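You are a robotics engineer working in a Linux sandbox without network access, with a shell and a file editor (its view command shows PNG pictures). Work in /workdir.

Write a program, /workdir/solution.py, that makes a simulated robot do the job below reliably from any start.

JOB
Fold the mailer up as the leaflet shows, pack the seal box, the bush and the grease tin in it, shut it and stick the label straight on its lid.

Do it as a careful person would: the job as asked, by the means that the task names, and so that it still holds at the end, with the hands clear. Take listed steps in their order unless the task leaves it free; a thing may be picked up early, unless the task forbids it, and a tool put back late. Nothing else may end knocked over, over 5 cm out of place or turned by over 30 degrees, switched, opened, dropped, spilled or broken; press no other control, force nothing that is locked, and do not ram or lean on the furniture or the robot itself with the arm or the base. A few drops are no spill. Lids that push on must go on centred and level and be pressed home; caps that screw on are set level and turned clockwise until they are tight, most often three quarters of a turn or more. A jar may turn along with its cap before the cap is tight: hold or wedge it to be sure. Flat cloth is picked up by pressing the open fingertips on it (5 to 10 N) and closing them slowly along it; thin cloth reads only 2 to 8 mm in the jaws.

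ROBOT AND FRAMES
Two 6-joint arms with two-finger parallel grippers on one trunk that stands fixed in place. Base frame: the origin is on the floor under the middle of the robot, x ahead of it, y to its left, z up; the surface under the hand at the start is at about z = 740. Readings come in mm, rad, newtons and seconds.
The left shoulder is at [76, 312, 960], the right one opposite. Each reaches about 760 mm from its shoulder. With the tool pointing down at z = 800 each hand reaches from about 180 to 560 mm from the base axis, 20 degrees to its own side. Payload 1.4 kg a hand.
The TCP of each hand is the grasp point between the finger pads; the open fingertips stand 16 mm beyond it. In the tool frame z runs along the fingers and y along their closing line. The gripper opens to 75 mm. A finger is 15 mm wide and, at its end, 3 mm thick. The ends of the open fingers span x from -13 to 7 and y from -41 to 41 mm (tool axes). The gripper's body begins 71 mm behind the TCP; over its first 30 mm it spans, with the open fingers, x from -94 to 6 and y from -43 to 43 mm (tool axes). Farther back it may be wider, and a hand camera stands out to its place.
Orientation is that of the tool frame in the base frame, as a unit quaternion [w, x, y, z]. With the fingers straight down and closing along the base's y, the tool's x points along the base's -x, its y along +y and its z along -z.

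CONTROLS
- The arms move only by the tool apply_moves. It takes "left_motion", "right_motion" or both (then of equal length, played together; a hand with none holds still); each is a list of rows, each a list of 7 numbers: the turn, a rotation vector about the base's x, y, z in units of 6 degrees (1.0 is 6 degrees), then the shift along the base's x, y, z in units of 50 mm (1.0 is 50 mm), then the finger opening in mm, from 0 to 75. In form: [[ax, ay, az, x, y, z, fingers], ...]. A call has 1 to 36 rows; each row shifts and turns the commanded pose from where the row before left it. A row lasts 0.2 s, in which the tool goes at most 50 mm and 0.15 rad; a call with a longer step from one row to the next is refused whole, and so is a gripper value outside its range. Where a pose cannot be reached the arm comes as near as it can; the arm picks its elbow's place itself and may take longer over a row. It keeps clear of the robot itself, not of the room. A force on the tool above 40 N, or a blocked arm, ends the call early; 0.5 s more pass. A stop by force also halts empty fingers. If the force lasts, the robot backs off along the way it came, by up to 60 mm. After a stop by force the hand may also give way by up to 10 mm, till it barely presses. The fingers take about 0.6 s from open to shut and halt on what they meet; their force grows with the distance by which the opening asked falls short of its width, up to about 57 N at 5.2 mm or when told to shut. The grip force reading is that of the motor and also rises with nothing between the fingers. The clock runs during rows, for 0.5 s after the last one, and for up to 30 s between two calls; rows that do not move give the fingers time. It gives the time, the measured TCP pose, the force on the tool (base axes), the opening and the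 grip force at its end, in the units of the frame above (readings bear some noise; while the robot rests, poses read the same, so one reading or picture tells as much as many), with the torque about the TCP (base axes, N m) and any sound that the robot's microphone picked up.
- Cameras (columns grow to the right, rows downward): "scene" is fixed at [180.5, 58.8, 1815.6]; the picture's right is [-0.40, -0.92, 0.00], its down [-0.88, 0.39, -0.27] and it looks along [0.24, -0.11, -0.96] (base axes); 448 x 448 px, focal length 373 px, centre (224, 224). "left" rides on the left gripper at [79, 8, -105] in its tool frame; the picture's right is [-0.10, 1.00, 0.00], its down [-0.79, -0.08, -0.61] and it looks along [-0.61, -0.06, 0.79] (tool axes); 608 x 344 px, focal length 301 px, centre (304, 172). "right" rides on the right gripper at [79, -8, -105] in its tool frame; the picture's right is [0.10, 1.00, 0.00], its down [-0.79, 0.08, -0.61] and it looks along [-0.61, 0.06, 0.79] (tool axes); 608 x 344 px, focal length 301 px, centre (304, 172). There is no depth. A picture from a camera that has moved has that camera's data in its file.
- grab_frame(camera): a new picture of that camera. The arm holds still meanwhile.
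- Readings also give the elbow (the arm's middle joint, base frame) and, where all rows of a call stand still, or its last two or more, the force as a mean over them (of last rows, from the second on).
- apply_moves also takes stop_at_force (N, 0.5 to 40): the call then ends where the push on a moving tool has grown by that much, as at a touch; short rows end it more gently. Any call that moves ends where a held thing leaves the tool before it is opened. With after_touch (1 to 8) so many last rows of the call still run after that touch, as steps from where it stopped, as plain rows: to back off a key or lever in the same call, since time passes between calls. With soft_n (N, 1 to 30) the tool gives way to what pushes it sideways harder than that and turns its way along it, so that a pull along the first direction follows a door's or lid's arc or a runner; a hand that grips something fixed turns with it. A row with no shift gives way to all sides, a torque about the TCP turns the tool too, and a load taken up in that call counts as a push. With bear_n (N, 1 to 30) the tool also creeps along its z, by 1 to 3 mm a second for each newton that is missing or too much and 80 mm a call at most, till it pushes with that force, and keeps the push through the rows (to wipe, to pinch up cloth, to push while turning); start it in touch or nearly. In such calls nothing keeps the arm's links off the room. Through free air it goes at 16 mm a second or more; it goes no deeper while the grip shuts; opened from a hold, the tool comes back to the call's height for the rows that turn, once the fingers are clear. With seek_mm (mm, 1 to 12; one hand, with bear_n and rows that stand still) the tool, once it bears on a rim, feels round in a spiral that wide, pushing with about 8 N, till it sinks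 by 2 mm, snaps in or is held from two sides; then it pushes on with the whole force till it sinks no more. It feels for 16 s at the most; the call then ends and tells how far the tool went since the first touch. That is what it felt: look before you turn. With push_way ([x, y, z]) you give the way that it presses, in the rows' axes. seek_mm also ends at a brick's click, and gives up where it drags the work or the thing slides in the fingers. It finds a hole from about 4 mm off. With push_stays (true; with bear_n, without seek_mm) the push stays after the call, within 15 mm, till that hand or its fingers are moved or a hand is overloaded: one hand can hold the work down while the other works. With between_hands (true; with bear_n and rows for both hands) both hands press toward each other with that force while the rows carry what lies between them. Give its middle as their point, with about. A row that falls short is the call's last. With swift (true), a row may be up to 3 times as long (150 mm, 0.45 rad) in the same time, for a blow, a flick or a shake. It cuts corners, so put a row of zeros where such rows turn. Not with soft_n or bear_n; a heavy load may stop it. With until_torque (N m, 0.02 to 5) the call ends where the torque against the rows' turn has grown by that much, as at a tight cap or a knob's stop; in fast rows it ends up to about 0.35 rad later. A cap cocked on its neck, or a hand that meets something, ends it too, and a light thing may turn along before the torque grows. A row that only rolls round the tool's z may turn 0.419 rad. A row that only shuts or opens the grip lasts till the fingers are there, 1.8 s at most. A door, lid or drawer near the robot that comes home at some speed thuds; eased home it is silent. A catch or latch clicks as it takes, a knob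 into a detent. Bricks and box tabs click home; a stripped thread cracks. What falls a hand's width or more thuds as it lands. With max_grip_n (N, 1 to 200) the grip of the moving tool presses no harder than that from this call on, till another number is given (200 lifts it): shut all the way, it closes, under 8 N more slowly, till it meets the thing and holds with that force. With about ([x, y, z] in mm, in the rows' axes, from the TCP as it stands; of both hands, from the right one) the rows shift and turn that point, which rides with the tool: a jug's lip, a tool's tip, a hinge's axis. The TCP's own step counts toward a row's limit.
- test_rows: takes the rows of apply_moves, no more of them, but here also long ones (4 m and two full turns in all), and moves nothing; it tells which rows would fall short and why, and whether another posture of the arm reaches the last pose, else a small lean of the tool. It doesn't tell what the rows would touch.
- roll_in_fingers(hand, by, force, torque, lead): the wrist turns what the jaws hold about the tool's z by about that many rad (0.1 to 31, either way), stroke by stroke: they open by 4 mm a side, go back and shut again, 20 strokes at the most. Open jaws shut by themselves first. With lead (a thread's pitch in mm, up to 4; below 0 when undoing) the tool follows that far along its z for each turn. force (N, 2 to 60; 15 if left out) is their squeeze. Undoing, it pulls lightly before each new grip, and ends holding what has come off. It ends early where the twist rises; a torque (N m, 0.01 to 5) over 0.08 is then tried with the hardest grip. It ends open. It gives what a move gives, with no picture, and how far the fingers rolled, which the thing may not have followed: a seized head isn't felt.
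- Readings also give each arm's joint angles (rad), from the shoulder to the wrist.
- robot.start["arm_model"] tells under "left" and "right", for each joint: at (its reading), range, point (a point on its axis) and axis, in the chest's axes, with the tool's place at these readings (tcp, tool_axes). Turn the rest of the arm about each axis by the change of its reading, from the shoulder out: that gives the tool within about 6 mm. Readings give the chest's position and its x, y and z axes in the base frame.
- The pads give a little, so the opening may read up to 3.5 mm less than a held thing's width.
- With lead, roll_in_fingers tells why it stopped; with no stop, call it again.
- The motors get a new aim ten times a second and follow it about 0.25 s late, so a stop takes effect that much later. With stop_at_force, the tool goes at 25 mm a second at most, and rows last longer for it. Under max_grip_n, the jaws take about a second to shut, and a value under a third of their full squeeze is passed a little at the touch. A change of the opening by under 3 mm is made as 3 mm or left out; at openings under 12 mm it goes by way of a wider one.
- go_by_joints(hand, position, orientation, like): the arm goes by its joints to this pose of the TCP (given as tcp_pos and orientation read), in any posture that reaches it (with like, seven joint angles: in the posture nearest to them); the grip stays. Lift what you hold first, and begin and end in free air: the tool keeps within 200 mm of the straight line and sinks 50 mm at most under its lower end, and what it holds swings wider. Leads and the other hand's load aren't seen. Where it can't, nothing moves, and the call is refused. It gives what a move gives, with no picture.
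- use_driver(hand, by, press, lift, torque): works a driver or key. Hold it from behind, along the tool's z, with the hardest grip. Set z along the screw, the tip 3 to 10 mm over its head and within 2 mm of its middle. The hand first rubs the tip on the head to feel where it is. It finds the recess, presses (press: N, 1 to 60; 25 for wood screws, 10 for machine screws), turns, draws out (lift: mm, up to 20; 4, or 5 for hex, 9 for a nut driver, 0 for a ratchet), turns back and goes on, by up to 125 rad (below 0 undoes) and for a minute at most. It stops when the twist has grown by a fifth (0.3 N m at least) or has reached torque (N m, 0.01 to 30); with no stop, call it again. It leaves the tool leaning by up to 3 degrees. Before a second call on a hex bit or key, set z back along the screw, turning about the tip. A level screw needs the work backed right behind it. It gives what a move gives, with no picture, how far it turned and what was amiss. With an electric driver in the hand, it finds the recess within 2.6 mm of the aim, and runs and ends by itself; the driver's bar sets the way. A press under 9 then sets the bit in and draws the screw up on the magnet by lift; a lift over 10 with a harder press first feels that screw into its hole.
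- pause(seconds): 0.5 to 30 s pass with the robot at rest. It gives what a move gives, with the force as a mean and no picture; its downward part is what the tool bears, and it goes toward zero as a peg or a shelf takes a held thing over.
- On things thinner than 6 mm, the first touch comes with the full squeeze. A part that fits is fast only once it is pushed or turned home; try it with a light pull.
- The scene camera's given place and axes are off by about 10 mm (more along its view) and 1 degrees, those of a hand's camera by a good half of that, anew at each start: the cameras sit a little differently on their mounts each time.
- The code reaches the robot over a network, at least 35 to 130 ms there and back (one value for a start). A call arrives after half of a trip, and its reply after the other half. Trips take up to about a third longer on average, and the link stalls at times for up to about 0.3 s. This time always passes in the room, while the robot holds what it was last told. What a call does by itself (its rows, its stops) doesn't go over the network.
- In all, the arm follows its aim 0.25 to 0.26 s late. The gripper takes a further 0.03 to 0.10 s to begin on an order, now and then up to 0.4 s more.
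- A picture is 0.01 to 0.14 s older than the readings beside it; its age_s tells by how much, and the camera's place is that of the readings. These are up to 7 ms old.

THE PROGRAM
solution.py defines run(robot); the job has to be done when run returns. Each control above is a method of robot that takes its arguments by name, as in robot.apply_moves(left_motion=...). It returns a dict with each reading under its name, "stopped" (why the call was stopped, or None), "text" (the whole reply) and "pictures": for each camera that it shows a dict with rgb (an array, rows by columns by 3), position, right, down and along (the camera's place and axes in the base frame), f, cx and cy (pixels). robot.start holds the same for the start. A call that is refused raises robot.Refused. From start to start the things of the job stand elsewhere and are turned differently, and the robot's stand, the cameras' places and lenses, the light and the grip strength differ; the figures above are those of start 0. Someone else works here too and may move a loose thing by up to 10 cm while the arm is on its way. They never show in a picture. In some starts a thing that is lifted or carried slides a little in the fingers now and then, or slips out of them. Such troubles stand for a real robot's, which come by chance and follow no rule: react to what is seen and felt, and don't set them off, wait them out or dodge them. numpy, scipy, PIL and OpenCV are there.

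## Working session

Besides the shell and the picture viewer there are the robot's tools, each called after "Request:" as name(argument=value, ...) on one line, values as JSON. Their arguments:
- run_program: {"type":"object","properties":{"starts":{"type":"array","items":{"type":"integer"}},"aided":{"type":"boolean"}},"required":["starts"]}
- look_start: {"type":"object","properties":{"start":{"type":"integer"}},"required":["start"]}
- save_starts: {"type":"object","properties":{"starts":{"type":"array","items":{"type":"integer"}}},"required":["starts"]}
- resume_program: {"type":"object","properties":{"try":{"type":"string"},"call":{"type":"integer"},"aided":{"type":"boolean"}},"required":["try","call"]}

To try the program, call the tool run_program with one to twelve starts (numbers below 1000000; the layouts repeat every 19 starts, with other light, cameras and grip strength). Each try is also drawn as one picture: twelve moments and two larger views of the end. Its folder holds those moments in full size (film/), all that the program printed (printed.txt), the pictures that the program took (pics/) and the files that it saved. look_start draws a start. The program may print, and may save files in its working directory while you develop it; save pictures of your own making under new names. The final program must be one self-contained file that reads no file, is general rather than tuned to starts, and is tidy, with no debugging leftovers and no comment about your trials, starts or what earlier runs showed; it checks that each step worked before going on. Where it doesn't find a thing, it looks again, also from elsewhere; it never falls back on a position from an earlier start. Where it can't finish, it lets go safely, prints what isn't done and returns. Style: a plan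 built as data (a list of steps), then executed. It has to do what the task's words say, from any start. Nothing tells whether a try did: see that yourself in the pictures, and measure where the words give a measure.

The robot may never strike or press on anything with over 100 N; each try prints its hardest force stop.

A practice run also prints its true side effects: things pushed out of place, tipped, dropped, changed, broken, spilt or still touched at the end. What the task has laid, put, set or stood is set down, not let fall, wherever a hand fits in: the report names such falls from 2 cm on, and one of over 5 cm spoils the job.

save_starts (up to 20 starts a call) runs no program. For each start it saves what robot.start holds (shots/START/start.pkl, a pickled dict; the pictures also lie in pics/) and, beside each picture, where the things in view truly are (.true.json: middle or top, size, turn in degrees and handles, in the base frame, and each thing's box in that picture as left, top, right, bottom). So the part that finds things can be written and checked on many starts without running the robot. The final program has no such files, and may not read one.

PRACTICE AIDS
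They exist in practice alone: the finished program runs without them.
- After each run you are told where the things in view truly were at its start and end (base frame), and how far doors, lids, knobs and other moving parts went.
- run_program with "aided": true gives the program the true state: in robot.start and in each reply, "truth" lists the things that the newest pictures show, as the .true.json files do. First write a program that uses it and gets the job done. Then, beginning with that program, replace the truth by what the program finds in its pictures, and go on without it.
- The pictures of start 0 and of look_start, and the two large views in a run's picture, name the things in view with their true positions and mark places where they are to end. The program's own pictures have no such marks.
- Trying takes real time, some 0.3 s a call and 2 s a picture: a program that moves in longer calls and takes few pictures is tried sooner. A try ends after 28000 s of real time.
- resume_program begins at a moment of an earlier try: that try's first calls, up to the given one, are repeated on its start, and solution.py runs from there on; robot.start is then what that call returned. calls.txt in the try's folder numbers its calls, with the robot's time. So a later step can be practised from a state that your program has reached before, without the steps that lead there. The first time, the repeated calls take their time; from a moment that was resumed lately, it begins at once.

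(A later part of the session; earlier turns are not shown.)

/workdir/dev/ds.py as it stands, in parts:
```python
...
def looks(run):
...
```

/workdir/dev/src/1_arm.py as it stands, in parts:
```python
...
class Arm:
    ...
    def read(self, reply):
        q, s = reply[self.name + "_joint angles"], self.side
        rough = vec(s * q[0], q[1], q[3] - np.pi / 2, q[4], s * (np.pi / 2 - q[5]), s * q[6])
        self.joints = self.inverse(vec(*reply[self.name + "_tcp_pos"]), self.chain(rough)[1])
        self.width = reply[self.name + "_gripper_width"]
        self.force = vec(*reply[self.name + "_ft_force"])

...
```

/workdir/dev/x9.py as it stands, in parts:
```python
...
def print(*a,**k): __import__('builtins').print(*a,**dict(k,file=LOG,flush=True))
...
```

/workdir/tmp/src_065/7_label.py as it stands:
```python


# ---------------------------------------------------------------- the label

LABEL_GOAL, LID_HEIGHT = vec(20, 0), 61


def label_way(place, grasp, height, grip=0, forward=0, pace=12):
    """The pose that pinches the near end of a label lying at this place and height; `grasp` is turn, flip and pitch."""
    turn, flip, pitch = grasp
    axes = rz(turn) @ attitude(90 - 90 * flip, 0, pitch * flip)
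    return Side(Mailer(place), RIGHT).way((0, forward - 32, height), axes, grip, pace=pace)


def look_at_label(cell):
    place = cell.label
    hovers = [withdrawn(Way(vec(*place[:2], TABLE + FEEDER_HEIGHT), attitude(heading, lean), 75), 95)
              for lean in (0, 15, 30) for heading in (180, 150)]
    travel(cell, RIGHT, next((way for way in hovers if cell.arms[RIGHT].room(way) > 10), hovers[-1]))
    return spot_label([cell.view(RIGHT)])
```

```bash
cd /workdir && cat dev/src/6_pack.py dev/src/7_label.py
```

```text
# ---------------------------------------------------------------- the parts

def column(points, top):
    return np.concatenate([np.c_[points, np.full(len(points), TABLE + z)] for z in np.linspace(4, top, 2 + int(top) // 25)])


def part_rim(name, place):
    """Points round a part's footprint."""
    if name != "seal box":
        return ring(place, PARTS[name].size[1] / 2)
    return place[:2] + (ring(vec(0, 0), 50).clip((-35, -23), (35, 23)) @ rz(place[2])[:2, :2].T)


def obstacles(cell, without=None):
    """Points on the mailer and the loose parts."""
    loose = [column(part_rim(name, place), 18) for name, place in cell.parts.items() if name != without]
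    card = cell.mailer.surface(10)
    return np.concatenate(loose + [card[card[:, 2] > TABLE + 6]])


def grasp_at(name, place, heading, lean, tilt=0):
    opening = PARTS[name].width + 22
    height = 3.5 + 7 * abs(sind(lean)) + 0.4 * opening * abs(sind(tilt))
    return Way(vec(*place[:2], TABLE + height), attitude(heading, lean, tilt), opening, pace=12)


def choose_grasp(cell, name, leans, tilts=(0,)):
    """The hand and the heading, lean and tilt with which it takes a part most freely; None if there is no room."""
    place, points, options = cell.parts[name], obstacles(cell, name), []
    headings = place[2] % 180 + vec(0, 180) if name == "seal box" else np.arange(45, 316, 15)
    side = LEFT if place[1] > -60 else RIGHT
    for pose in product(headings, leans, tilts):
        grasp = grasp_at(name, place, *pose)
        room = min(cell.arms[side].room(grasp), cell.arms[side].room(raised(grasp, 45)), 3 * hand_gap(grasp, points),
                   2 * cell.table.gap(hand_points(grasp)))
        options.append((min(room, 30) - 0.02 * abs(pose[0] - 195) - 0.05 * abs(pose[1] - 20) - abs(pose[2]), room, pose))
    _, room, pose = max(options)
    return (side, pose) if room > 6 else None


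def look_at_part(cell, name, side, pose):
    """Looks at a part from as steeply above as the arm allows. Tells whether it still lies where it did."""
    place, (heading, lean, tilt) = cell.parts[name], pose
    hovers = [withdrawn(grasp_at(name, place, heading, angle, slant), 85)
              for slant in (tilt, 2 * tilt) for angle in np.linspace(min(lean, 0), lean, 4)]
    travel(cell, side, max(hovers, key=lambda way: min(cell.arms[side].room(way), 10)))
    seen = spot_part(name, [cell.view(side)])
    cell.parts[name] = find_part(cell, name) if seen is None else seen
    return seen is not None and norm(seen[:2] - place[:2]) < 25 and (name != "seal box" or abs(wrap(seen[2] - place[2], 180)) < 12)


def travel(cell, side, way):
    """Takes a hand to a pose in free air, over or round what is in its way."""
    arm, points = cell.arms[side], np.r_[obstacles(cell), hand_points(cell.arms[-side].goal)]
    porch = cell.side(side).way((215, -35, 135), attitude(-90, 25), arm.goal.grip)
    routes = [[way], [raised(arm.goal, 60), raised(way, 60), way], [porch, way],
              [raised(arm.goal, 60), porch, raised(way, 60), way], [raised(arm.goal, 150), raised(way, 150), way]]

    def risk(route):
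        path = [Way(*arm.pose(joints), grip) for joints, grip, _ in arm.sample(route, True)]
        return sum(max(0, 20 - min(hand_gap(step, points), cell.table.gap(cloud), cloud[:, 2].min() - TABLE)) ** 2
                   + 1e5 * (arm.room(step) < 1) + 1 for step in path for cloud in [hand_points(step)])

    cell.move({side: min(routes, key=risk)}, True, True, still=1)


def find_part(cell, name):
    """Looks for a part all over the table."""
    for side in LEFT, RIGHT:
        for way in lookouts(side)[::-1]:
            if hand_gap(way, obstacles(cell)) > 45:
                travel(cell, side, way)
                place = spot_part(name, [cell.view(side)])
                if place is not None:
                    return place
    raise Trouble(f"the {name} is not to be seen")


def pick(cell, name, leans, tilts=(0,)):
    """Takes a part off the table. Returns the hand and its heading, lean and tilt."""
    for _ in range(4):
        choice = choose_grasp(cell, name, leans, tilts)
        if choice is None:
            raise Trouble(f"there is no room to take the {name}")
        cell.park(-choice[0])
        if look_at_part(cell, name, *choice):
            break
    else:
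        raise Trouble(f"the {name} does not lie still")
    side, (heading, lean, tilt) = choice
    place = cell.parts[name]
    heading += wrap(place[2] - heading, 180) * (name == "seal box")
    grasp = grasp_at(name, place, heading, lean, tilt)
    cell.move({side: [raised(grasp, 30, 20)]}, free=True)
    cell.move({side: [raised(grasp, 28), grasp]}, still=1)
    cell.move({side: [grasp._replace(grip=0)]}, still=8, grip_force=PARTS[name].force)
    cell.move({side: [raised(grasp._replace(grip=0), 35, 12)]}, free=True)
    cell.check_grip(side, name)
    cell.held_part = side, name, grasp
    del cell.parts[name]
    return side, (heading, lean, tilt)


def set_down(cell, side, way, height):
    """Lowers what a hand holds from this height till it stands, lets go and rises again."""
    arm = cell.arms[side]
    held = way._replace(grip=0)
    cell.move({side: [raised(held, height, 20)]}, free=True)
    cell.move({side: [raised(held, height - 2), raised(held, 12, 10), raised(held, -2, 4)]}, still=1)
    cell.held_part = None
    loose = raised(way, -1, 10)._replace(grip=arm.width + 9)
    cell.move({side: [loose] * 4 + [raised(loose, 25, 10), raised(loose, height + 15, 20)]}, grip_force=200)


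def put_in(cell, name, side=LEFT):
    """Sets the held part down in its place in the mailer."""
    part = PARTS[name]
    height = grasp_at(name, (0, 0), 0, part.lean).tip[2] - TABLE + CARD

    def target(frame, v=part.place[1]):
        return frame.way((part.place[0] * frame.sign, v, height), attitude(-90, part.lean), 0)

    travel(cell, side, raised(target(cell.side(side), -25), 125))
    cell.check_grip(side, name)
    set_down(cell, side, target(cell.aim(side)), 78)


def distance_to(spots, points):
    return norm(spots[:, None, :2] - points[:, :2]).min(1, initial=500)


def move_aside(cell, name):
    """Moves a part to where it is out of the way and easy to take for packing."""
    side, (_, lean, tilt) = pick(cell, name, range(-55, 51, 15), (0, -7, 7, -11, 11))
    arm, spots = cell.arms[side], block(np.arange(260, 561, 20), -side * np.arange(160, 581, 20), (TABLE,))
    rooms = np.min([distance_to(spots, cell.keep_clear) - 55, distance_to(spots, obstacles(cell)) - 60,
                    cell.table.gap(spots[:, None]) - 55, cell.table.behind_edge(spots) - 60], 0)
    merits, options = rooms.clip(max=30) - 0.03 * norm(spots[:, :2] - (430, -330 * side)), []
    for k, heading in product(np.argsort(-merits)[:120], 180 - side * vec(0, 25)):
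        room = min(arm.room(raised(grasp_at(name, spots[k], heading, *pose), height))
                   for pose in ((lean, tilt), (PARTS[name].lean, 0)) for height in (0, 60))
        options.append((merits[k] + 3 * min(room, 20), *spots[k, :2], heading))
    place = vec(*max(options)[1:])
    way = grasp_at(name, place, place[2], lean, tilt)._replace(grip=0)
    travel(cell, side, raised(way, 40, 25))
    cell.check_grip(side, name)
    set_down(cell, side, way, 30)
    cell.parts[name] = place


def pack(cell, name):
    leans = (PARTS[name].lean,)
    if choose_grasp(cell, name, leans) is None:
        move_aside(cell, name)
    put_in(cell, name, pick(cell, name, leans)[0])


def packed(cell, name):
    """Whether the part is seen in the mailer."""
    if name in cell.parts:
        return False
    cell.park(RIGHT)
    ways = [cell.side(LEFT).way(point, attitude(head, lean), 75)
            for lean in (0, 12, 24) for point, head in (((-10, -15, 140), -90), ((20, -15, 150), -35))]
    for way in [way for way in ways if cell.arms[LEFT].room(way) > 8][:3]:
        travel(cell, LEFT, way)
        place = spot_part(name, [cell.view(LEFT)])
        if place is not None:
            break
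    else:
        place = find_part(cell, name)
    if (np.abs((vec(*place[:2], TABLE) - cell.mailer.origin) @ cell.mailer.axes) > (85, 55, 1)).any():
        cell.parts[name] = place
    return name not in cell.parts


# ---------------------------------------------------------------- the label

LABEL_GOAL, LID_HEIGHT, LABEL_PINCH, LABEL_DROOP = vec(20, 0, 0), 60, 32, 8


def label_way(place, grasp, height, grip=0, pace=12):
    """The pose that pinches the near end of a label at this place and height; `grasp` is turn, flip and pitch."""
    turn, flip, pitch = grasp
    axes = rz(turn) @ attitude(90 - 90 * flip, 0, pitch * flip)
    return Side(Mailer(place), RIGHT).way((0, -LABEL_PINCH, height), axes, grip, pace=pace)


def label_goal(mailer):
    return vec(*(mailer.origin + mailer.axes @ LABEL_GOAL)[:2], mailer.place[2])


def flattest(cell, place, height, turn, flip, points=np.zeros((0, 3))):
    """The grasp of a label at this place with the flattest pitch that the arm has room for; 0 if there is none."""
    for pitch in range(79, 54, -3):
        way = label_way(place, (turn, flip, pitch), height, 26)
        ways = way, withdrawn(way, 22), raised(withdrawn(way, 22), 45)
        if min(map(cell.arms[RIGHT].room, ways)) > 9 and hand_gap(way, points) > 6:
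            return turn, flip, pitch
    return turn, flip, 0


def label_grasp(cell):
    """The grasp that suits both the feeder and the lid best."""
    place = cell.label
    feeder = block(np.arange(-58, 59, 4), np.arange(-19, 95, 8), (45, 55, 65, FEEDER_HEIGHT)) @ rz(place[2]).T
    options = []
    for turn, flip in product(np.arange(-52.5, 53, 7.5), (1, -1)):
        grasp = flattest(cell, place, FEEDER_HEIGHT, turn, flip, feeder + (*place[:2], TABLE))
        on_lid = grasp[2] and max(flattest(cell, goal, LID_HEIGHT, turn, flip)[2] - cost
                                  for goal, cost in (((440, -40, -95), 0), ((470, -60, -75), 10)))
        options.append((min(grasp[2] + 8, on_lid) - 0.15 * abs(turn), grasp))
    merit, grasp = max(options)
    if merit < 30:
        raise Trouble("the label is out of reach")
    return grasp


def look_at_label(cell):
    """Finds the label's place on the feeder anew, from as steeply above as the arm allows."""
    middle = vec(*cell.label[:2], TABLE + FEEDER_HEIGHT)
    hovers = [Way(middle + axes @ (22, 0, -85), axes, 75)
              for lean in (-10, 0, 15, 30) for heading in (180, 140) for axes in [attitude(heading, lean)]]
    for hover in [way for way in hovers if cell.arms[RIGHT].room(way) > 10][:3]:
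        travel(cell, RIGHT, hover)
        view = cell.view(RIGHT)
        place = spot_label([view])
        if place is not None:
            off, share = fit_label(view, vec(*place[:2], middle[2]), rz(place[2]))
            if share > 0.6:
                return place + off
    raise Trouble("the label is not on its feeder")


def take_label(cell):
    """Pinches the end of the label that stands out over the feeder, and peels it off. Returns the grasp."""
    cell.park(LEFT)
    cell.label = look_at_label(cell)
    grasp = label_grasp(cell)
    pinch = label_way(cell.label, grasp, FEEDER_HEIGHT, 26)
    travel(cell, RIGHT, raised(withdrawn(pinch, 22), 45))
    cell.move({RIGHT: [withdrawn(pinch, 24)]}, free=True)
    cell.move({RIGHT: [withdrawn(pinch, 22), pinch]}, still=1)
    cell.move({RIGHT: [pinch._replace(grip=0)]}, still=5, grip_force=20)
    lifted = raised(pinch._replace(tip=pinch.tip + 10 * pinch.axes[:, 2] * (1, 1, 0), grip=0), 35, 6)
    cell.move({RIGHT: [lifted, raised(lifted, 25, 10)]})
    return grasp


def label_presser(frame, u, v, grip, force=7):
    """The left hand's pose that presses on the label at this point from its middle."""
    return frame.way((-LABEL_GOAL[0] - u, v, LID_HEIGHT + 2), attitude(0, 30), grip, force=-UP * force)


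def sight_label(cell, goal, grasp):
    """The place to aim at for the held label to come down on its goal, as the left hand's camera sees both."""
    turn, flip, pitch = grasp
    view, mailer = cell.look_closely(LEFT)
    tip = cell.arms[RIGHT].pose()[0]
    axes = rz(goal[2] + turn) @ rx(pitch - 90) @ rz(-turn) @ rx(-LABEL_DROOP)
    off, share = fit_label(view, tip + LABEL_PINCH * axes[:, 1], axes)
    if share < 0.35:
        cell.held_label = None
        raise Trouble("the label is not in the fingers")
    skew = wrap(np.degrees(np.arctan2(axes[1, 0], axes[0, 0])) - goal[2])
    return label_goal(mailer) - off - (0, 0, skew)


def lay_label(cell, grasp, sight=sight_label):
    """Lays the held label on the lid, far end first, and draws the finger out while the other hand holds it down."""
    frame, goal = cell.side(LEFT), label_goal(cell.mailer)
    length = LABEL_SIZE[0] / 2 + LABEL_PINCH
    touch = length * sind(90 - grasp[2] + LABEL_DROOP)

    def lowered(height):
        way = label_way(goal, grasp, LID_HEIGHT + height, pace=5)
        shortening = length - np.sqrt(length ** 2 - min(height, touch) ** 2)
        return way._replace(tip=way.tip + shortening * unit(way.axes[:, 2] * (1, 1, 0)))

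    travel(cell, RIGHT, lowered(touch + 45)._replace(pace=30))
    cell.move({RIGHT: [lowered(touch + 18)]}, free=True)
    travel(cell, LEFT, frame.way((32, 36, LID_HEIGHT + 112), attitude(0, 25), 0))
    goal = sight(cell, goal, grasp)
    cell.move({RIGHT: [lowered(touch + 16)]}, free=True, still=1)
    cell.move({RIGHT: [lowered(height) for height in (touch + 14, touch, touch * 0.7, touch * 0.4, 5)]})
    cell.move({LEFT: landing(label_presser(frame, 0, 22, 24), 35)})
    held, cell.held_label = cell.arms[RIGHT].goal, None
    loose = held._replace(tip=held.tip - 8 * grasp[1] * held.axes[:, 1], grip=16)
    clear = withdrawn(loose, 22)._replace(pace=4)
    cell.move({RIGHT: [loose] * 3 + [clear, raised(clear, 45)]}, grip_force=200)
    let_go(cell, LEFT)


def smooth_label(cell):
    """Presses the label on all over, from its middle outward."""
    frame = cell.side(LEFT)
    travel(cell, LEFT, raised(label_presser(frame, 0, 0, 22), 50))
    for v, grip in ((0, 22), (0, 68)):
        cell.move({LEFT: [way for u in (0, -25, 25) for press in [label_presser(frame, u, v, grip)]
                          for way in landing(press, 14)[::2] + [press, press, raised(press, 0), raised(press, 14)]]})
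    let_go(cell, LEFT)


def stick_label(cell):
    cell.held_label = cell.held_label or take_label(cell)
    grasp = flattest(cell, label_goal(cell.mailer), LID_HEIGHT, *cell.held_label[:2])
    if not grasp[2]:
        raise Trouble("the lid is out of the label's reach")
    lay_label(cell, grasp)
    for side in LEFT, RIGHT:
        travel(cell, side, parked(side))
    smooth_label(cell)


def sketch_label(cell):
    lay_label(cell, (*label_grasp(cell)[:2], 64), lambda cell, goal, grasp: goal)


def labelled(cell):
    """Whether the label is seen lying straight on the lid."""
    cell.park(RIGHT)
    travel(cell, LEFT, cell.side(LEFT).way((0, 0, LID_HEIGHT + 90), attitude(0, 15), 75))
    view, mailer = cell.look_closely(LEFT)
    goal = label_goal(mailer)
    off, share = fit_label(view, vec(*goal[:2], TABLE + LID_HEIGHT), mailer.axes)
    return share > 0.5 and norm(off[:2]) < 15 and abs(off[2]) < 6
```

```bash
cd /workdir && cat dev/src/8_place.py dev/src/9_plan.py dev/harness.py dev/x9.py dev/ds.py dev/mk.sh
```

```text
# ---------------------------------------------------------------- making room

USUAL_PLACE, SLIDE_COST = vec(430, -20, -92), 25
PLACES = block(np.arange(294, 511, 12), np.arange(-130, 201, 15), np.arange(-114, -65, 6))


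class Rehearsal(Cell):
    """A stand-in for the cell that notes the hands' poses instead of moving them."""

    def __init__(self, cell, mailer):
        vars(self).update(vars(cell), arms=deepcopy(cell.arms), mailer=mailer, parts={}, poses={RIGHT: [], LEFT: []})
        self.home()
        self.poses = {RIGHT: [], LEFT: []}

    def move(self, paths, by_joints=False, free=False, still=0, grip_force=None):
        for side, ways in paths.items():
            arm = self.arms[side]
            self.poses[side] += ways[-1:] if by_joints else ways
            arm.goal, arm.width = ways[-1], 66
            arm.joints = arm.aim = arm.joints_for(arm.goal.tip, arm.goal.axes)

    def aim(self, side, creases=()):
        return self.side(side)

    def check_grip(self, side, name):
        pass


def placed(places, points):
    """Points given in the mailer's frame, for each of these places of it."""
    turns = Rotation.from_rotvec(np.outer(places[:, 2], UP), degrees=True).as_matrix()
    return points @ turns.transpose(0, 2, 1) + (places * (1, 1, 0) + TABLE * UP)[:, None], turns


def thinned(points, axis):
    """Of the points in each 14 mm column along this axis, the one that is least along it."""
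    points = points[np.argsort(points[:, axis])]
    columns = np.round(np.delete(points, axis, 1) / 14) @ (1, 1000)
    return points[np.unique(columns, return_index=True)[1]]


class Needs:
    """What a step asks of the mailer's place: the hands' poses, and the space that they and the card take."""

    def __init__(self, cell, action, arguments, mailer):
        stand_in = Rehearsal(cell, mailer)
        action(stand_in, *arguments)
        self.arguments, self.poses = arguments, {}
        for side, ways in ((side, ways) for side, ways in stand_in.poses.items() if ways):
            arm, axes = cell.arms[side], np.array([way.axes for way in ways])
            tcps = np.array([way.tip for way in ways]) - axes @ TIP
            joints = np.array([arm.joints_for(way.tip, way.axes) for way in ways])
            wound = joints + [arm.wind_up(angles, way.load) for angles, way in zip(joints, ways)]
            self.poses[side] = ((tcps - mailer.origin) @ mailer.axes, mailer.axes.T @ axes,
                                np.array([joints, wound]) - arm.inverse(tcps, axes))
        hands = np.concatenate([hand_points(way) for ways in stand_in.poses.values() for way in ways])
        hands, card = ((points - mailer.origin) @ mailer.axes for points in (hands, mailer.surface(7)))
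        self.space = np.r_[thinned(np.r_[hands, card], 2), thinned(hands, 1)]
        self.feet = thinned(np.r_[hands[hands[:, 2] < 5], block((-91, 91), (-75, 54), (0,))], 2)
        self.everywhere = self.rooms(cell, PLACES)

    def rooms(self, cell, places):
        """For each place, how many mm or hundredths of a rad the step has to spare there."""
        rooms = cell.table.behind_edge(placed(places, self.feet)[0]).min(1)
        for side, (tcps, axes, offsets) in self.poses.items():
            tcps, turns = placed(places, tcps)
            joints = cell.arms[side].inverse(tcps, turns[:, None] @ axes)[:, None] + offsets
            rooms = np.minimum(rooms, 100 * joint_margin(joints).min((1, 2)))
        near = rooms > -8
        if near.any():
            rooms[near] = np.minimum(rooms[near], cell.table.gap(placed(places[near], self.space)[0]))
        return rooms


def rehearse(cell, plan):
    """Works out what each step needs, and the room that it has at each place on the table."""
    mailer = Mailer(USUAL_PLACE)
    for step in plan:
        cell.needs[step.title] = [Needs(cell, step.sketch or step.action, arguments, mailer) for arguments in step.ways]
        mailer = mailer.changed(folds=step.creases)


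def schedule(cell, steps):
    """For each of these steps, the mailer's place and the way to do it, with much room and few slides in all."""
    here = cell.mailer.place
    places, low = np.r_[[here], PLACES], (cell.mailer.surface(14) - cell.mailer.origin) @ cell.mailer.axes
    rooms = [np.array([np.r_[needs.rooms(cell, places[:1]), needs.everywhere - 2] for needs in cell.needs[step.title]])
             for step in steps]
    totals = [np.zeros(len(places))]
    for room in rooms[::-1]:
        room = room.max(0)
        totals.insert(0, (26 - room).clip(0) ** 2 / 12 + 30 * (6 - room).clip(0) - 0.02 * room
                      + np.minimum(totals[0], totals[0].min() + SLIDE_COST))
    totals[0][1:] += SLIDE_COST + 0.05 * norm((PLACES - here) * (1, 1, 4))
    for _ in range(60):
        best = np.argmin(totals[0])
        gaps = cell.table.gap(placed(np.linspace(here, places[best], 8), low)[0])
        if gaps.min() >= min(gaps[0] - 3, 8):
            break
        totals[0][best] += 1000
    chosen = []
    for step, room, total in zip(steps, rooms, totals):
        if total[best] > total.min() + SLIDE_COST:
            best = np.argmin(total + 0.05 * norm((places - places[best]) * (1, 1, 4)))
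        chosen.append((places[best], cell.needs[step.title][np.argmax(room[:, best].clip(max=25))]))
    return chosen


def slide(cell, place):
    """Slides the mailer toward a place: by a finished side wall, or else by two fingertips on its floor or lid."""
    mailer = cell.mailer
    shut = mailer.folds["lid"] > 70
    walls = [side for side, name in NAME.items() if mailer.folds[name + " inner wall"] > 70 and not shut]

    def grasp(side, share):
        frame = Side(Mailer(mailer.place + (place - mailer.place) * share), side)
        if walls:
            return anchor_grasp(frame)._replace(grip=0)
        return frame.way((0, -14 * (not shut), CARD + 3 + 57 * shut), attitude(0, 24), 66, force=-8 * UP, pace=12)

    def merit(side, share):
        room = min(cell.arms[side].room(raised(grasp(side, k), z)) for k in (0, share + 0.1) for z in (0, 75))
        return min(room, 12) + 0.03 * room + 5 * share

    side, share = max(product(walls or NAME, (0.3, 0.6, 1 if walls else 1.1)), key=lambda choice: merit(*choice))
    start, end = grasp(side, 0), grasp(side, share)
    cell.park(-side)
    if walls:
        anchor(cell, side, 0)
        cell.move({side: [end]}, still=1)
        cell.move({side: [end._replace(grip=38)] * 3 + [withdrawn(raised(end, 40), 25, 38)]}, grip_force=200)
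    else:
        drag = np.r_[5.5 * unit(end.tip - start.tip), 0, 0, 0]
        travel(cell, side, raised(start, 75))
        cell.move({side: landing(start) + [start._replace(load=start.load + drag), end._replace(load=end.load + drag)]})
        further = end._replace(tip=end.tip + (end.tip - cell.arms[side].pose()[0]) * (1, 1, 0), load=end.load + drag)
        cell.move({side: [further, end] if cell.arms[side].room(further) > 2 else [end]})
        let_go(cell, side, height=75)
    cell.mailer = Mailer(mailer.place + (place - mailer.place) * min(share, 1), mailer.folds)
    cell.look(span=np.abs(place - mailer.place) * 0.6 + (25, 25, 10))


def make_room(cell, steps):
    """Clears the parts away and slides the mailer till the first of these steps can be done. Returns its arguments."""
    for _ in range(9):
        chosen = schedule(cell, steps)
        place, needs = chosen[0]
        card = (cell.mailer.surface(14) - cell.mailer.origin) @ cell.mailer.axes
        swept = np.concatenate([*placed(np.linspace(cell.mailer.place, place, 6), card)[0]]
                               + [placed(spot[None], later.space)[0][0] for spot, later in chosen])
        cell.keep_clear = thinned(swept[swept[:, 2] < TABLE + 28], 2)
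        in_the_way = [name for name, spot in cell.parts.items()
                      if distance_to(part_rim(name, spot), cell.keep_clear).min() < 16]
        if in_the_way and steps[0].action is not pack:
            move_aside(cell, in_the_way[0])
        elif (place != cell.mailer.place).any():
            slide(cell, place)
        else:
            cell.home()
            return needs.arguments
    raise Trouble("the mailer does not go where there is room for the step")


# ---------------------------------------------------------------- the plan

# A step: its action with the arguments for each way to do it, the angles at which it usually leaves the creases
# that it turns, the test that it has worked, and what to rehearse for it where that is not the action itself.
Step = namedtuple("Step", "title action ways creases check sketch", defaults=(None,))
EITHER = (RIGHT, LEFT)


def fold(title, least, creases, action, sides, *arguments):
    """A step that has worked if the first of its creases is seen at `least` degrees or more."""
    return Step(title, action, [(side, *arguments) for side in sides], creases,
                lambda cell: cell.mailer.folds[next(iter(creases))] >= least)


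def ear_step(side, end):
    ear = f"{NAME[side]} {end} ear"
    return fold(f"fold the {ear} in", 78, {ear: 94, end + " wall": 62}, crease_ear, [side], end)


def wall_steps(side):
    outer, top, inner = (f"{NAME[side]} {panel}" for panel in ("outer wall", "wall top", "inner wall"))
    return [fold(f"raise the {outer}", 35, {outer: 50, inner: 3}, raise_side, [side]),
            fold(f"roll the {inner} in", 80, {outer: 90, top: 82, inner: 98, "front wall": 88, "back wall": 88},
                 roll_side, [side])]


PLAN = [
    fold("bend the back wall up", 6, {"back wall": 13}, pinch_up, EITHER, (96, 110.3), 0, -2, -1),
    fold("lift the back wall", 32, {"back wall": 40, "right lid wing": 5, "left lid wing": 5}, lift_back_wall, EITHER[::-1]),
    fold("crease the back wall", 55, {"back wall": 75}, crease_back_wall, EITHER[::-1]),
    fold("bend the front wall up", 6, {"front wall": 11}, pinch_up, EITHER, (50, -112.5), 0, 3, 1, 25),
    fold("crease the front wall", 55, {"front wall": 78}, crease_front_wall, EITHER),
    *(ear_step(side, end) for side in EITHER for end in ("back", "front")),
    *wall_steps(RIGHT),
    *wall_steps(LEFT),
    *(Step(f"pack the {name}", pack, [(name,)], {}, partial(packed, name=name), put_in) for name in PARTS),
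    *(fold(f"fold the {name} lid wing in", 80, {name + " lid wing": 90}, crease_wing, [side])
      for side, name in NAME.items()),
    fold("fold the tuck flap in", 60, {"tuck flap": 68, "lid": -14}, crease_tuck, EITHER),
    fold("shut the lid", 85, {"lid": 90, "tuck flap": 89}, shut_lid, EITHER),
    Step("stick the label on", stick_label, [()], {}, labelled, sketch_label),
]


def look_round(cell):
    """Calibrates the arms, finds the job's things and maps the table."""
    views = calibrate(cell)
    cell.label = spot_label(views)
    cell.parts = {name: spot_part(name, views) for name in PARTS}
    missing = [name for name, place in [("label", cell.label), *cell.parts.items()] if place is None]
    if missing:
        raise Trouble(f"the {missing[0]} is not to be seen")
    cell.table = Table(views, np.concatenate([cell.mailer.surface(10)[:, :2]]
                                             + [part_rim(*part) for part in cell.parts.items()]))


def back_off(cell):
    """Puts back a part that is held, lets go of the card, and draws the hands clear."""
    if cell.held_part:
        side, name, grasp = cell.held_part
        travel(cell, side, raised(grasp._replace(grip=0), 40))
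        set_down(cell, side, grasp, 30)
        cell.parts[name] = vec(*grasp.tip[:2], np.degrees(np.arctan2(grasp.axes[1, 0], grasp.axes[0, 0])))
    for side, arm in cell.arms.items():
        loose = Way(*arm.pose(), 0 if cell.holds(side) else min(arm.width + 18, 75))
        if loose.tip[2] < TABLE + 190:
            with suppress(Trouble):
                cell.move({side: [loose] * 3 + [raised(withdrawn(loose, 45), 35, 15)]},
                          grip_force=None if cell.holds(side) else 200)


def attempt(cell, steps):
    """Does the first of these steps and tells whether it has worked."""
    step, before = steps[0], cell.mailer.folds
    try:
        step.action(cell, *make_room(cell, steps))
    except Trouble as trouble:
        print(f"{step.title}: {trouble}")
        back_off(cell)
    cell.look({name: (min(before[name], step.creases[name]) - 15, max(before[name], step.creases[name]) + 22)
               for name in PANELS if name in step.creases}, (30, 30, 10))
    return step.check(cell)


def carry_out(cell, plan, done):
    """Goes through the plan, adding to `done`. A step that fails is tried again, after the one before if need be."""
    failures = Counter()
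    while len(done) < len(plan):
        step = plan[len(done)]
        if attempt(cell, plan[len(done):]):
            done.append(step)
            continue
        failures[step.title] += 1
        if failures[step.title] == 4:
            raise Trouble(f"four tries to {step.title} have failed")
        if done and set(list(done[-1].creases)[:1]) & set(step.creases) and not done[-1].check(cell):
            done.pop()


def run(robot):
    cell, done = Cell(robot), []
    try:
        look_round(cell)
        rehearse(cell, PLAN)
        carry_out(cell, PLAN, done)
    except Trouble as trouble:
        print(f"Stopped: {trouble}. Not done: {'; '.join(step.title for step in PLAN[len(done):])}.")
        with suppress(Trouble):
            back_off(cell)
    with suppress(Trouble):
        cell.park(RIGHT, LEFT)
# ---- dev harness
import os,sys,pickle,time
np.set_printoptions(precision=1,suppress=True,linewidth=200)
DRY='fake.py' in sys.argv[0]
LOG=open('log.txt','a') if os.path.exists('.link') else sys.stdout
def say(*a): print(*a,file=LOG,flush=True)
def short(n): return ''.join(w[0] for w in n.split())
class Spy:
    def __init__(s,robot,n=0): s.robot=robot; s.n=n; s.start=robot.start; s.Refused=robot.Refused; s.truth={}; s.last=robot.start
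    def recent(s): return {k:t for k,t in s.truth.items() if s.n-t['n']<3}
    def __getattr__(s,k):
        def f(**kw):
            r=getattr(s.robot,k)(**kw); s.n+=1
            s.fresh={t['name']:dict(t,n=s.n) for t in r.get('truth') or []}; s.truth.update(s.fresh)
            if k!='grab_frame': s.last=r
            ex=[l for l in r.get('text','').split('\n') if l and not l.startswith(('left_','right_','t:','chest','left joints allow','right joints allow','stops so far'))]
            if ex and k!='grab_frame': say('  !!',s.n,str(ex)[:230])
            return r
        return f
_view,_scene=Cell.view,Cell.scene_view
def keep(cell,v,tag):
    if os.path.exists('.link'):
        os.makedirs('v',exist_ok=True); n=cell.robot.n
        pickle.dump(dict(v=dict(v.__dict__,rgb=None,hidden=np.packbits(v.hidden)),tag=tag,m=(cell.mailer.place,cell.mailer.folds),truth=cell.robot.fresh),open(f'v/{n:03d}.pkl','wb')); cv2.imwrite(f'v/{n:03d}_{tag}.png',v.rgb[...,::-1])
    return v
Cell.view=lambda c,s:keep(c,_view(c,s),NAME[s]); Cell.scene_view=lambda c:keep(c,_scene(c),'scene')
def freeze(o):
    if isinstance(o,Way): return ('Way',tuple(o))
    if type(o).__name__ in('Arm','Mailer','Table','View','Needs'): return ('obj',type(o).__name__,freeze(o.__dict__))
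    if isinstance(o,dict): return {k:freeze(v) for k,v in o.items()}
    if isinstance(o,(list,tuple)): return ('seq',[freeze(v) for v in o])
    return o
def thaw(o):
    if isinstance(o,tuple):
        if o[0]=='Way': return Way(*o[1])
        if o[0]=='seq': return [thaw(v) for v in o[1]]
        x=object.__new__(globals()[o[1]]); x.__dict__.update(thaw(o[2])); return x
    return {k:thaw(v) for k,v in o.items()} if isinstance(o,dict) else o
def save(cell,tag=''):
    os.makedirs('st',exist_ok=True); cell.heard=''; pickle.dump(freeze({k:v for k,v in cell.__dict__.items() if k!='robot'}),open(f'st/{cell.robot.n}.pkl','wb')); cell.__dict__.pop('dev',0)
    say(f'== call {cell.robot.n} t={cell.robot.last["t"]:.0f}',tag)
def resume(robot,run,n,st='*'):
    import glob
    c=object.__new__(Cell); c.__dict__.update(thaw(pickle.load(open(glob.glob(f'/workdir/runs/{run:03d}_start{st}/st/{n}.pkl')[0],'rb')))); c.robot=Spy(robot,n); c.__dict__.pop('dev',0)
    if DRY: robot.adopt(c)
    return c
def now(cell,*names):
    T=cell.robot.fresh; return {short(k[7:]):round(t['now']) for k,t in T.items() if 'now' in t and (k[7:] in names if names else abs(t['now'])>1.5)}
def show(cell,side,tag=''):
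    a=cell.arms[side]; M=cell.mailer.axes.T; t,R=a.pose()
    say('  ',cell.robot.n,tag,a.name[0],'at',(M@(a.goal.tip-cell.mailer.origin)).round().astype(int),'err',M@(t-a.goal.tip),'F',M@a.force,'cmd',M@a.goal.load[:3],'w',round(a.width),now(cell))
def compare(cell):
    m=cell.robot.truth.get('mailer')
    if m: say('  ',cell.robot.n,'pose',cell.mailer.place,'-truth',cell.mailer.place-(*m['centre'][:2],m['yaw']),{short(k):(round(a),round(cell.robot.recent().get('mailer '+k,{}).get('now',-99))) for k,a in cell.mailer.folds.items() if abs(a)>3 or abs(cell.robot.recent().get('mailer '+k,{}).get('now',0))>3})

_look=Cell.look
def sync(cell):
    if DRY: return
    cell.scene_view(); T=cell.robot.recent(); m=T['mailer']; p=vec(*m['centre'][:2],m['yaw'])
    if not hasattr(cell,'off'): cell.off=cell.mailer.place-p
    cell.mailer=Mailer(p+cell.off,{k:T.get('mailer '+k,{}).get('now',a) for k,a in cell.mailer.folds.items()})
    say('  ',cell.robot.n,'at',p,{short(k):round(a) for k,a in cell.mailer.folds.items() if abs(a)>1.5})
def truth_look(cell,ranges=None,span=None):
    cell.home()
    if DRY: cell.mailer=cell.mailer.changed(folds={k:(a+b)/2 for k,(a,b) in (ranges or {}).items()}); return cell.mailer.folds
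    for s in NAME: cell.view(s)
    sync(cell); return cell.mailer.folds
def stepwise(cell,side,ways,n,tag=''):
    for k in range(0,len(ways),n): _move(cell,{side:ways[k:k+n]}); show(cell,side,tag)
_move=_plain=Cell.move
TRACE=[0]; SNAP=[0]
def traced(cell,paths,*a,**k):
    if DRY and os.environ.get('FAST'): return _plain(cell,paths,*a,**k)
    if DRY: return _move(cell,paths,*a,**k)
    if TRACE[0] and len(paths)==1 and len(list(paths.values())[0])>8:
        (s,w),=paths.items(); return stepwise(cell,s,w,TRACE[0])
    _move(cell,paths,*a,**k)
    if TRACE[0]:
        for s in paths:
            if cell.arms[s].goal.load.any():
                show(cell,s)
                if SNAP[0]: cell.view(s)
Cell.move=traced

_aim=Cell.aim
def loud_aim(cell,side,*a):
    if DRY: return cell.side(side)
    f=_aim(cell,side,*a); say('   aim',NAME[side][0],cell.mailer.axes.T@(f.origin-cell.mailer.origin),turn_of(f.turn@cell.side(side).turn.T)[2].round(1)); return f
Cell.aim=loud_aim

def both_look(cell,ranges=None,span=(30,30,10)):
    if DRY: return truth_look(cell,ranges)
    f=_look(cell,ranges,span); cell.scene_view(); compare(cell); return f

def guard(f):
    def run(robot):
        try: f(robot)
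        except Exception:
            if DRY: raise
            import traceback; say(*traceback.format_exc().split('\n')[-4:])
    return run
Cell.look=both_look

def rng(a,b,d): return (d,d) if DRY else (a,b)
def peek(c,s,tag=''): c.view(s); show(c,s,tag)
def tl(c,tag,**dry):
    names={short(k):k for k in PANELS}
    f=truth_look(c,{names[k]:(v,v) for k,v in dry.items()}); save(c,tag); return {short(k):v for k,v in f.items()}
def where(c,s,tag=''):
    c.view(s); m=c.robot.fresh.get('mailer')
    if m: p=vec(*m['centre'][:2],m['yaw'])+getattr(c,'off',0)-c.mailer.place; say('  ',c.robot.n,tag,'shift',(c.mailer.axes.T@np.r_[p[:2],0])[:2],round(p[2]),'z',m['centre'][2],'tilt',m['tilt'],now(c,*[k for k in PANELS if 'wall' in k]))
WHERE=[0]
def traced2(cell,paths,*a,**k):
    traced(cell,paths,*a,**k)
    if WHERE[0] and not DRY: where(cell,WHERE[0],''.join(NAME[s][0] for s in paths))
Cell.move=traced2

_send=Cell.send
def noted_send(c,motions,options):
    try: return _send(c,motions,options)
    finally:
        if not DRY:
            f=sys._getframe(1); who=[]
            while f and len(who)<2:
                if f.f_code.co_name not in('move','traced','traced2','traced3','stepwise'): who.append(f'{f.f_code.co_name}:{f.f_lineno-f.f_code.co_firstlineno}')
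                f=f.f_back
            M=c.mailer.axes.T; r=c.robot.last; I=lambda v:' '.join(f'{x:.0f}' for x in v)
            with open('trace.txt','a') as o:
                for s,a in c.arms.items():
                    t=a.pose()[0]; load=getattr(a,'lastload',np.zeros(6))
                    if a.name+'_motion' in motions or load.any():
                        o.write(f"{c.robot.n} {'<'.join(who)} {a.name[0].upper() if a.name+'_motion' in motions else a.name[0]} at {I(M@(t-c.mailer.origin))} err {I(M@(t-a.pose(a.aim)[0]))} cmd {I(M@load[:3])} F {I(-M@a.force)} w {a.width:.0f} g {r[a.name+'_grasp_force']:.0f}\n".replace('-0 ','0 '))
Cell.send=noted_send
_row=Arm.row
def noted_row(a,j,g,load): a.lastload=load; return _row(a,j,g,load)
Arm.row=noted_row
CELL=[None]; TRUST=[1]
def judged_look(cell,ranges=None,span=(30,30,10)):
    if DRY:
        cell.home(); cell.mailer=cell.mailer.changed(folds={k:STEP[0].creases[k] for k in ranges or {}}); return
    _look(cell,ranges,span); cell.scene_view(); T=cell.robot.recent(); m=T.get('mailer'); M=cell.mailer
    if not m: return
    p=vec(*m['centre'][:2],m['yaw']); e=M.place-p-cell.off-np.r_[np.cross(UP*np.radians(cell.off[2]),np.r_[p[:2]-cell.p0[:2],0])[:2],0]
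    tf={k:T['mailer '+k]['now'] for k in M.folds if 'mailer '+k in T}
    bad={k:a for k,a in tf.items() if abs(a-M.folds[k])>(14 if k[-3:]in('ear','top') or 'inner' in k else 8)}; far=norm(e[:2])>9 or abs(e[2])>3
    say('  ',cell.robot.n,'at',p.astype(int),'err',e,'share',round(SHARE[0],2),' '.join(f'{short(k)}={tf.get(k,-99):.0f}/{M.folds[k]:.0f}' for k in M.folds if k in bad or k in(ranges or{}) or abs(tf.get(k,0)-cell.seen.get(k,0))>6 and k in tf),'FIX'*bool(TRUST[0] and(bad or far)))
    cell.seen.update(tf)
    if TRUST[0]: cell.mailer=M.changed(-e*far,bad)
Cell.look=judged_look
SHARE=[0]; _track=track
def track(*a): r=_track(*a); SHARE[0]=r[1]; return r
STEP=[None]; _attempt=attempt
def attempt(c,steps):
    STEP[0]=steps[0]; r=_attempt(c,steps); save(c,steps[0].title+' '+('ok' if r else 'FAILED')+' click'*('click' in c.heard)); return r
_mr=make_room
def make_room(c,steps):
    a=_mr(c,steps); say('  ',c.robot.n,'go',a[:1],[int(n.rooms(c,c.mailer.place[None])[0]) for n in c.needs[steps[0].title]]); return a
_slide=slide
def slide(c,p): say('  ',c.robot.n,'slide',c.mailer.place.round(),p); _slide(c,p)
_ma=move_aside
def move_aside(c,k): p=c.parts[k]; _ma(c,k); say('  ',c.robot.n,'aside',k,p.round(),c.parts[k])
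_cal=calibrate
def calibrate(c):
    CELL[0]=c; v=_cal(c); m=c.robot.truth.get('mailer'); c.seen={}
    if m: c.p0=vec(*m['centre'][:2],m['yaw']); c.off=c.mailer.place-c.p0; say('off',c.off)
    return v
_re=rehearse
def rehearse(c,p): _re(c,p); save(c,'ready')
def print(*a,**k): __import__('builtins').print(*a,**dict(k,file=LOG,flush=True))
_run=run
@guard
def run(robot): _run(Spy(robot))
_T=Trouble.__init__
def _ti(s,*a):
    _T(s,*a); import inspect; say('   raised in',[f'{f.function}:{f.lineno}' for f in inspect.stack()[1:7] if f.function not in('traced','traced2','_move')])
Trouble.__init__=_ti
"""dataset of looks from runs made with x9"""
exec(open('/workdir/dev/off.py').read())
STEPS={s.title:s for s in PLAN}
def looks(run):
    L=open(f'/workdir/runs/{run}/log.txt').read().split('\n'); out=[]; c=state(run,min(int(os.path.basename(f)[:-4]) for f in glob.glob(f'/workdir/runs/{run}/st/*')))
    off=vec(*map(float,re.search(r'\[(.*)\]',[l for l in L if l.startswith('off')][-1])[1].split())); p0=c.mailer.place-off; sl=None
    for i,l in enumerate(L):
        m=re.match(r' +\d+ slide \[(.*)\] \[(.*)\]',l)
        if m: sl=[vec(*map(float,m[k].split())) for k in(1,2)]
        m=re.match(r' +(\d+) at ',l)
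        if not m: continue
        n=int(m[1]); nxt=[x for x in L[i+1:] if x.startswith('==') or re.match(r' +\d+ (at|go|slide|aside) ',x)][:1]
        title=re.sub(r' (ok|FAILED).*','',nxt[0].split(' ',4)[4]) if nxt and nxt[0].startswith('==') else None
        T={}
        for k in(n-2,n-1,n): T.update(pickle.load(open(f'/workdir/runs/{run}/v/{k:03d}.pkl','rb'))['truth'])
        p=vec(*T['mailer']['centre'][:2],T['mailer']['yaw']); p=p+off+np.r_[np.cross(UP*np.radians(off[2]),np.r_[p[:2]-p0[:2],0])[:2],0]
        out.append(dict(run=run,n=n,title=title,place=p,folds={k[7:]:t['now'] for k,t in T.items() if 'now' in t},slide=None if title else sl)); sl=None
    return c.mailer,out
def pair(d): return [load(d['run'],d['n']-k)[0] for k in(2,1)]
def ang(f,keys=None): return ' '.join(f'{short(k)}={a:.0f}' for k,a in f.items() if (k in keys if keys is not None else abs(a)>2.5))
#!/bin/bash
cd /workdir; cat dev/src/*.py ${1:+dev/harness.py} "$@" > solution.py; python3 -m py_compile solution.py
```

```bash
cd /workdir && cat dev/off.py dev/tv.py dev/lg.py dev/ed.py && ls runs | tail -15 && python3 - <<'E'
exec(open('/workdir/dev/ds.py').read())
for r in sorted(glob.glob('/workdir/runs/067_*')):
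    m,L=looks(os.path.basename(r)); print(r,len(L),sum(d['title'] is not None for d in L))
E
```

```text
__name__='x'; exec(open('/workdir/dev/tv.py').read())
exec(open('/workdir/dev/harness.py').read().split('def save(')[0].split('def freeze')[0].split('class Spy')[0]); H=open('/workdir/dev/harness.py').read(); exec(H[H.index('def thaw'):H.index('def save(')])
def state(run,n):
    c=object.__new__(Cell); c.__dict__.update(thaw(pickle.load(open(f'/workdir/runs/{run}/st/{n}.pkl','rb')))); return c
def views(run,c,upto=49):
    V=[]
    for f in sorted(glob.glob(f'/workdir/runs/{run}/v/*_*t.png')):
        n=int(os.path.basename(f)[:3])
        if n>upto: break
        v=load(run,n)[0]; a=c.arms[v.side]; v.place,v.axes=a.camera(v.joints,v.torques,a.errors); V.append(v)
    return V
def mapped(s):
    c=state(f'066_start{s}',49); d,c.parts,c.label=pickle.load(open(f'/workdir/tmp/map{s}.pkl','rb')); c.table=object.__new__(Table); c.table.__dict__.update(d); c.needs={}; return c
"""tv.py run n1,n2 [ranges] : offline tracker test on recorded views; draws model edges"""
exec(open('/workdir/dev/L.py').read())
def fix(v,run,n):
    if v.rgb is None: v.rgb=cv2.imread(glob.glob(f'/workdir/runs/{run}/v/{n:03d}_*.png')[0])[...,::-1].copy(); v.hidden=np.unpackbits(v.hidden).reshape(v.rgb.shape[:2])>0
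def load(run,n):
    run=str(run); run+='*'*('start' not in run)
    d=pickle.load(open(glob.glob(f'/workdir/runs/{run}/v/{n:03d}.pkl')[0],'rb')); v=object.__new__(View); v.__dict__.update(d['v']); fix(v,run,n); v.__dict__.setdefault('read',(v.place,v.axes)); v.place,v.axes=v.read
    return v,Mailer(*d['m']),d['truth']
def draw(m,v,k=2):
    im=cv2.resize(v.rgb,None,fx=k,fy=k,interpolation=cv2.INTER_CUBIC); n,f,p,a=m.edges(v); found,drop=find_edges(*v.blueness(),p,a,2)
    for q,d in zip(p,drop):
        if np.isfinite(d): cv2.circle(im,tuple(int(x) for x in (q+.5)*k),1,(0,255,0) if d>.55 else (255,0,0),-1)
    return im[::-1,::-1].copy()
def short(n): return ''.join(w[0] for w in n.split())
def report(m,T):
    t=T.get('mailer'); return (m.place-(*t['centre'][:2],t['yaw']) if t else m.place),{short(k):(round(a),round(T.get('mailer '+k,{}).get('now',-99))) for k,a in m.folds.items() if abs(a)>3 or abs(T.get('mailer '+k,{}).get('now',0))>3}
if __name__=='__main__' and len(sys.argv)>2:
    L=[load(sys.argv[1],int(n)) for n in sys.argv[2].split(',')]; V=[l[0] for l in L]; T={}
    for l in L: T.update(l[2])
    t=time.time(); m,sh=track(L[0][1],V,eval(sys.argv[3]) if len(sys.argv)>3 else {},(30,30,10)); print(*report(m,T),round(sh,2),round(time.time()-t,1),[(v.place-v.read[0],turn_of(v.axes@v.read[1].T)) for v in V]); sheet([draw(m,v) for v in V],1)
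#!/usr/bin/env python3
"""lg.py run start[:from[:to]] ... ; env G=regex keep, V=regex drop, N=max lines"""
import sys,re,os
for a in sys.argv[2:]:
    s,lo,hi=(a.split(':')+['',''])[:3]; n=0; out=[]
    for l in open(f'/workdir/runs/{int(sys.argv[1]):03d}_start{s}/log.txt'):
        l=l.replace("'",'').replace('"','').rstrip()
        for p,q in((r'stops so far: \d+(, the hardest at \d+ N)?,? ?',''),(r'\[ +','['),(' +',' '),(r'\.( |\])',r'\1'),(r' \]',']'),('== call ','='),('Not done.*',''),('share','sh'),(r' out of reach, approached as far as the arm can: row \d+',''),('; the commanded pose.*',''),(r'send:\d+, move:\d+, ',''),(r' \(the readings are.*',''),(r', (attempt|make_room|carry_out):.*',']'),(r'-99/','/'),('the ',''),(r'\b(\d+\.\d)\b(?=[^\[]*\])',lambda m:str(round(float(m[1])))),('-0\\b','0')): l=re.sub(p,q,l)
        m=re.match(r' ?(=|!! )?(\d+)',l); n=int(m[2]) if m else n
        if re.search(r'^ !! \d+ \[\]|raised in .carry',l) or not int(lo or 0)<=n<=int(hi or 1e6): continue
        if re.search(os.environ.get('G','.'),l) and not re.search(os.environ.get('V','^$'),l): out.append(l.strip()[:int(os.environ.get('W',150))])
    N=int(os.environ.get('N',70)); print('####',s,f'({len(out)} lines)'*(len(out)>N)); print('\n'.join(out[:N]))
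def sub(f,a,b):
    p=f if '/' in f else '/workdir/dev/src/'+f; s=open(p).read(); assert s.count(a)==1,(f,a,s.count(a)); open(p,'w').write(s.replace(a,b))
def between(f,a,b,new):
    p=f if '/' in f else '/workdir/dev/src/'+f; s=open(p).read(); i=s.index(a); j=s.index(b,i+1) if b else len(s); open(p,'w').write(s[:i]+new+s[j:])
066_start2
066_start4
066_start6
066_start8
067_start0
067_start11
067_start13
067_start16
067_start2
067_start5
067_start7
067_start9
068_start2
069_start2
070_start7
/workdir/runs/067_start0 12 10
/workdir/runs/067_start11 4 4
/workdir/runs/067_start13 8 8
/workdir/runs/067_start16 39 17
/workdir/runs/067_start2 4 4
/workdir/runs/067_start5 36 19
/workdir/runs/067_start7 9 8
/workdir/runs/067_start9 75 29
```

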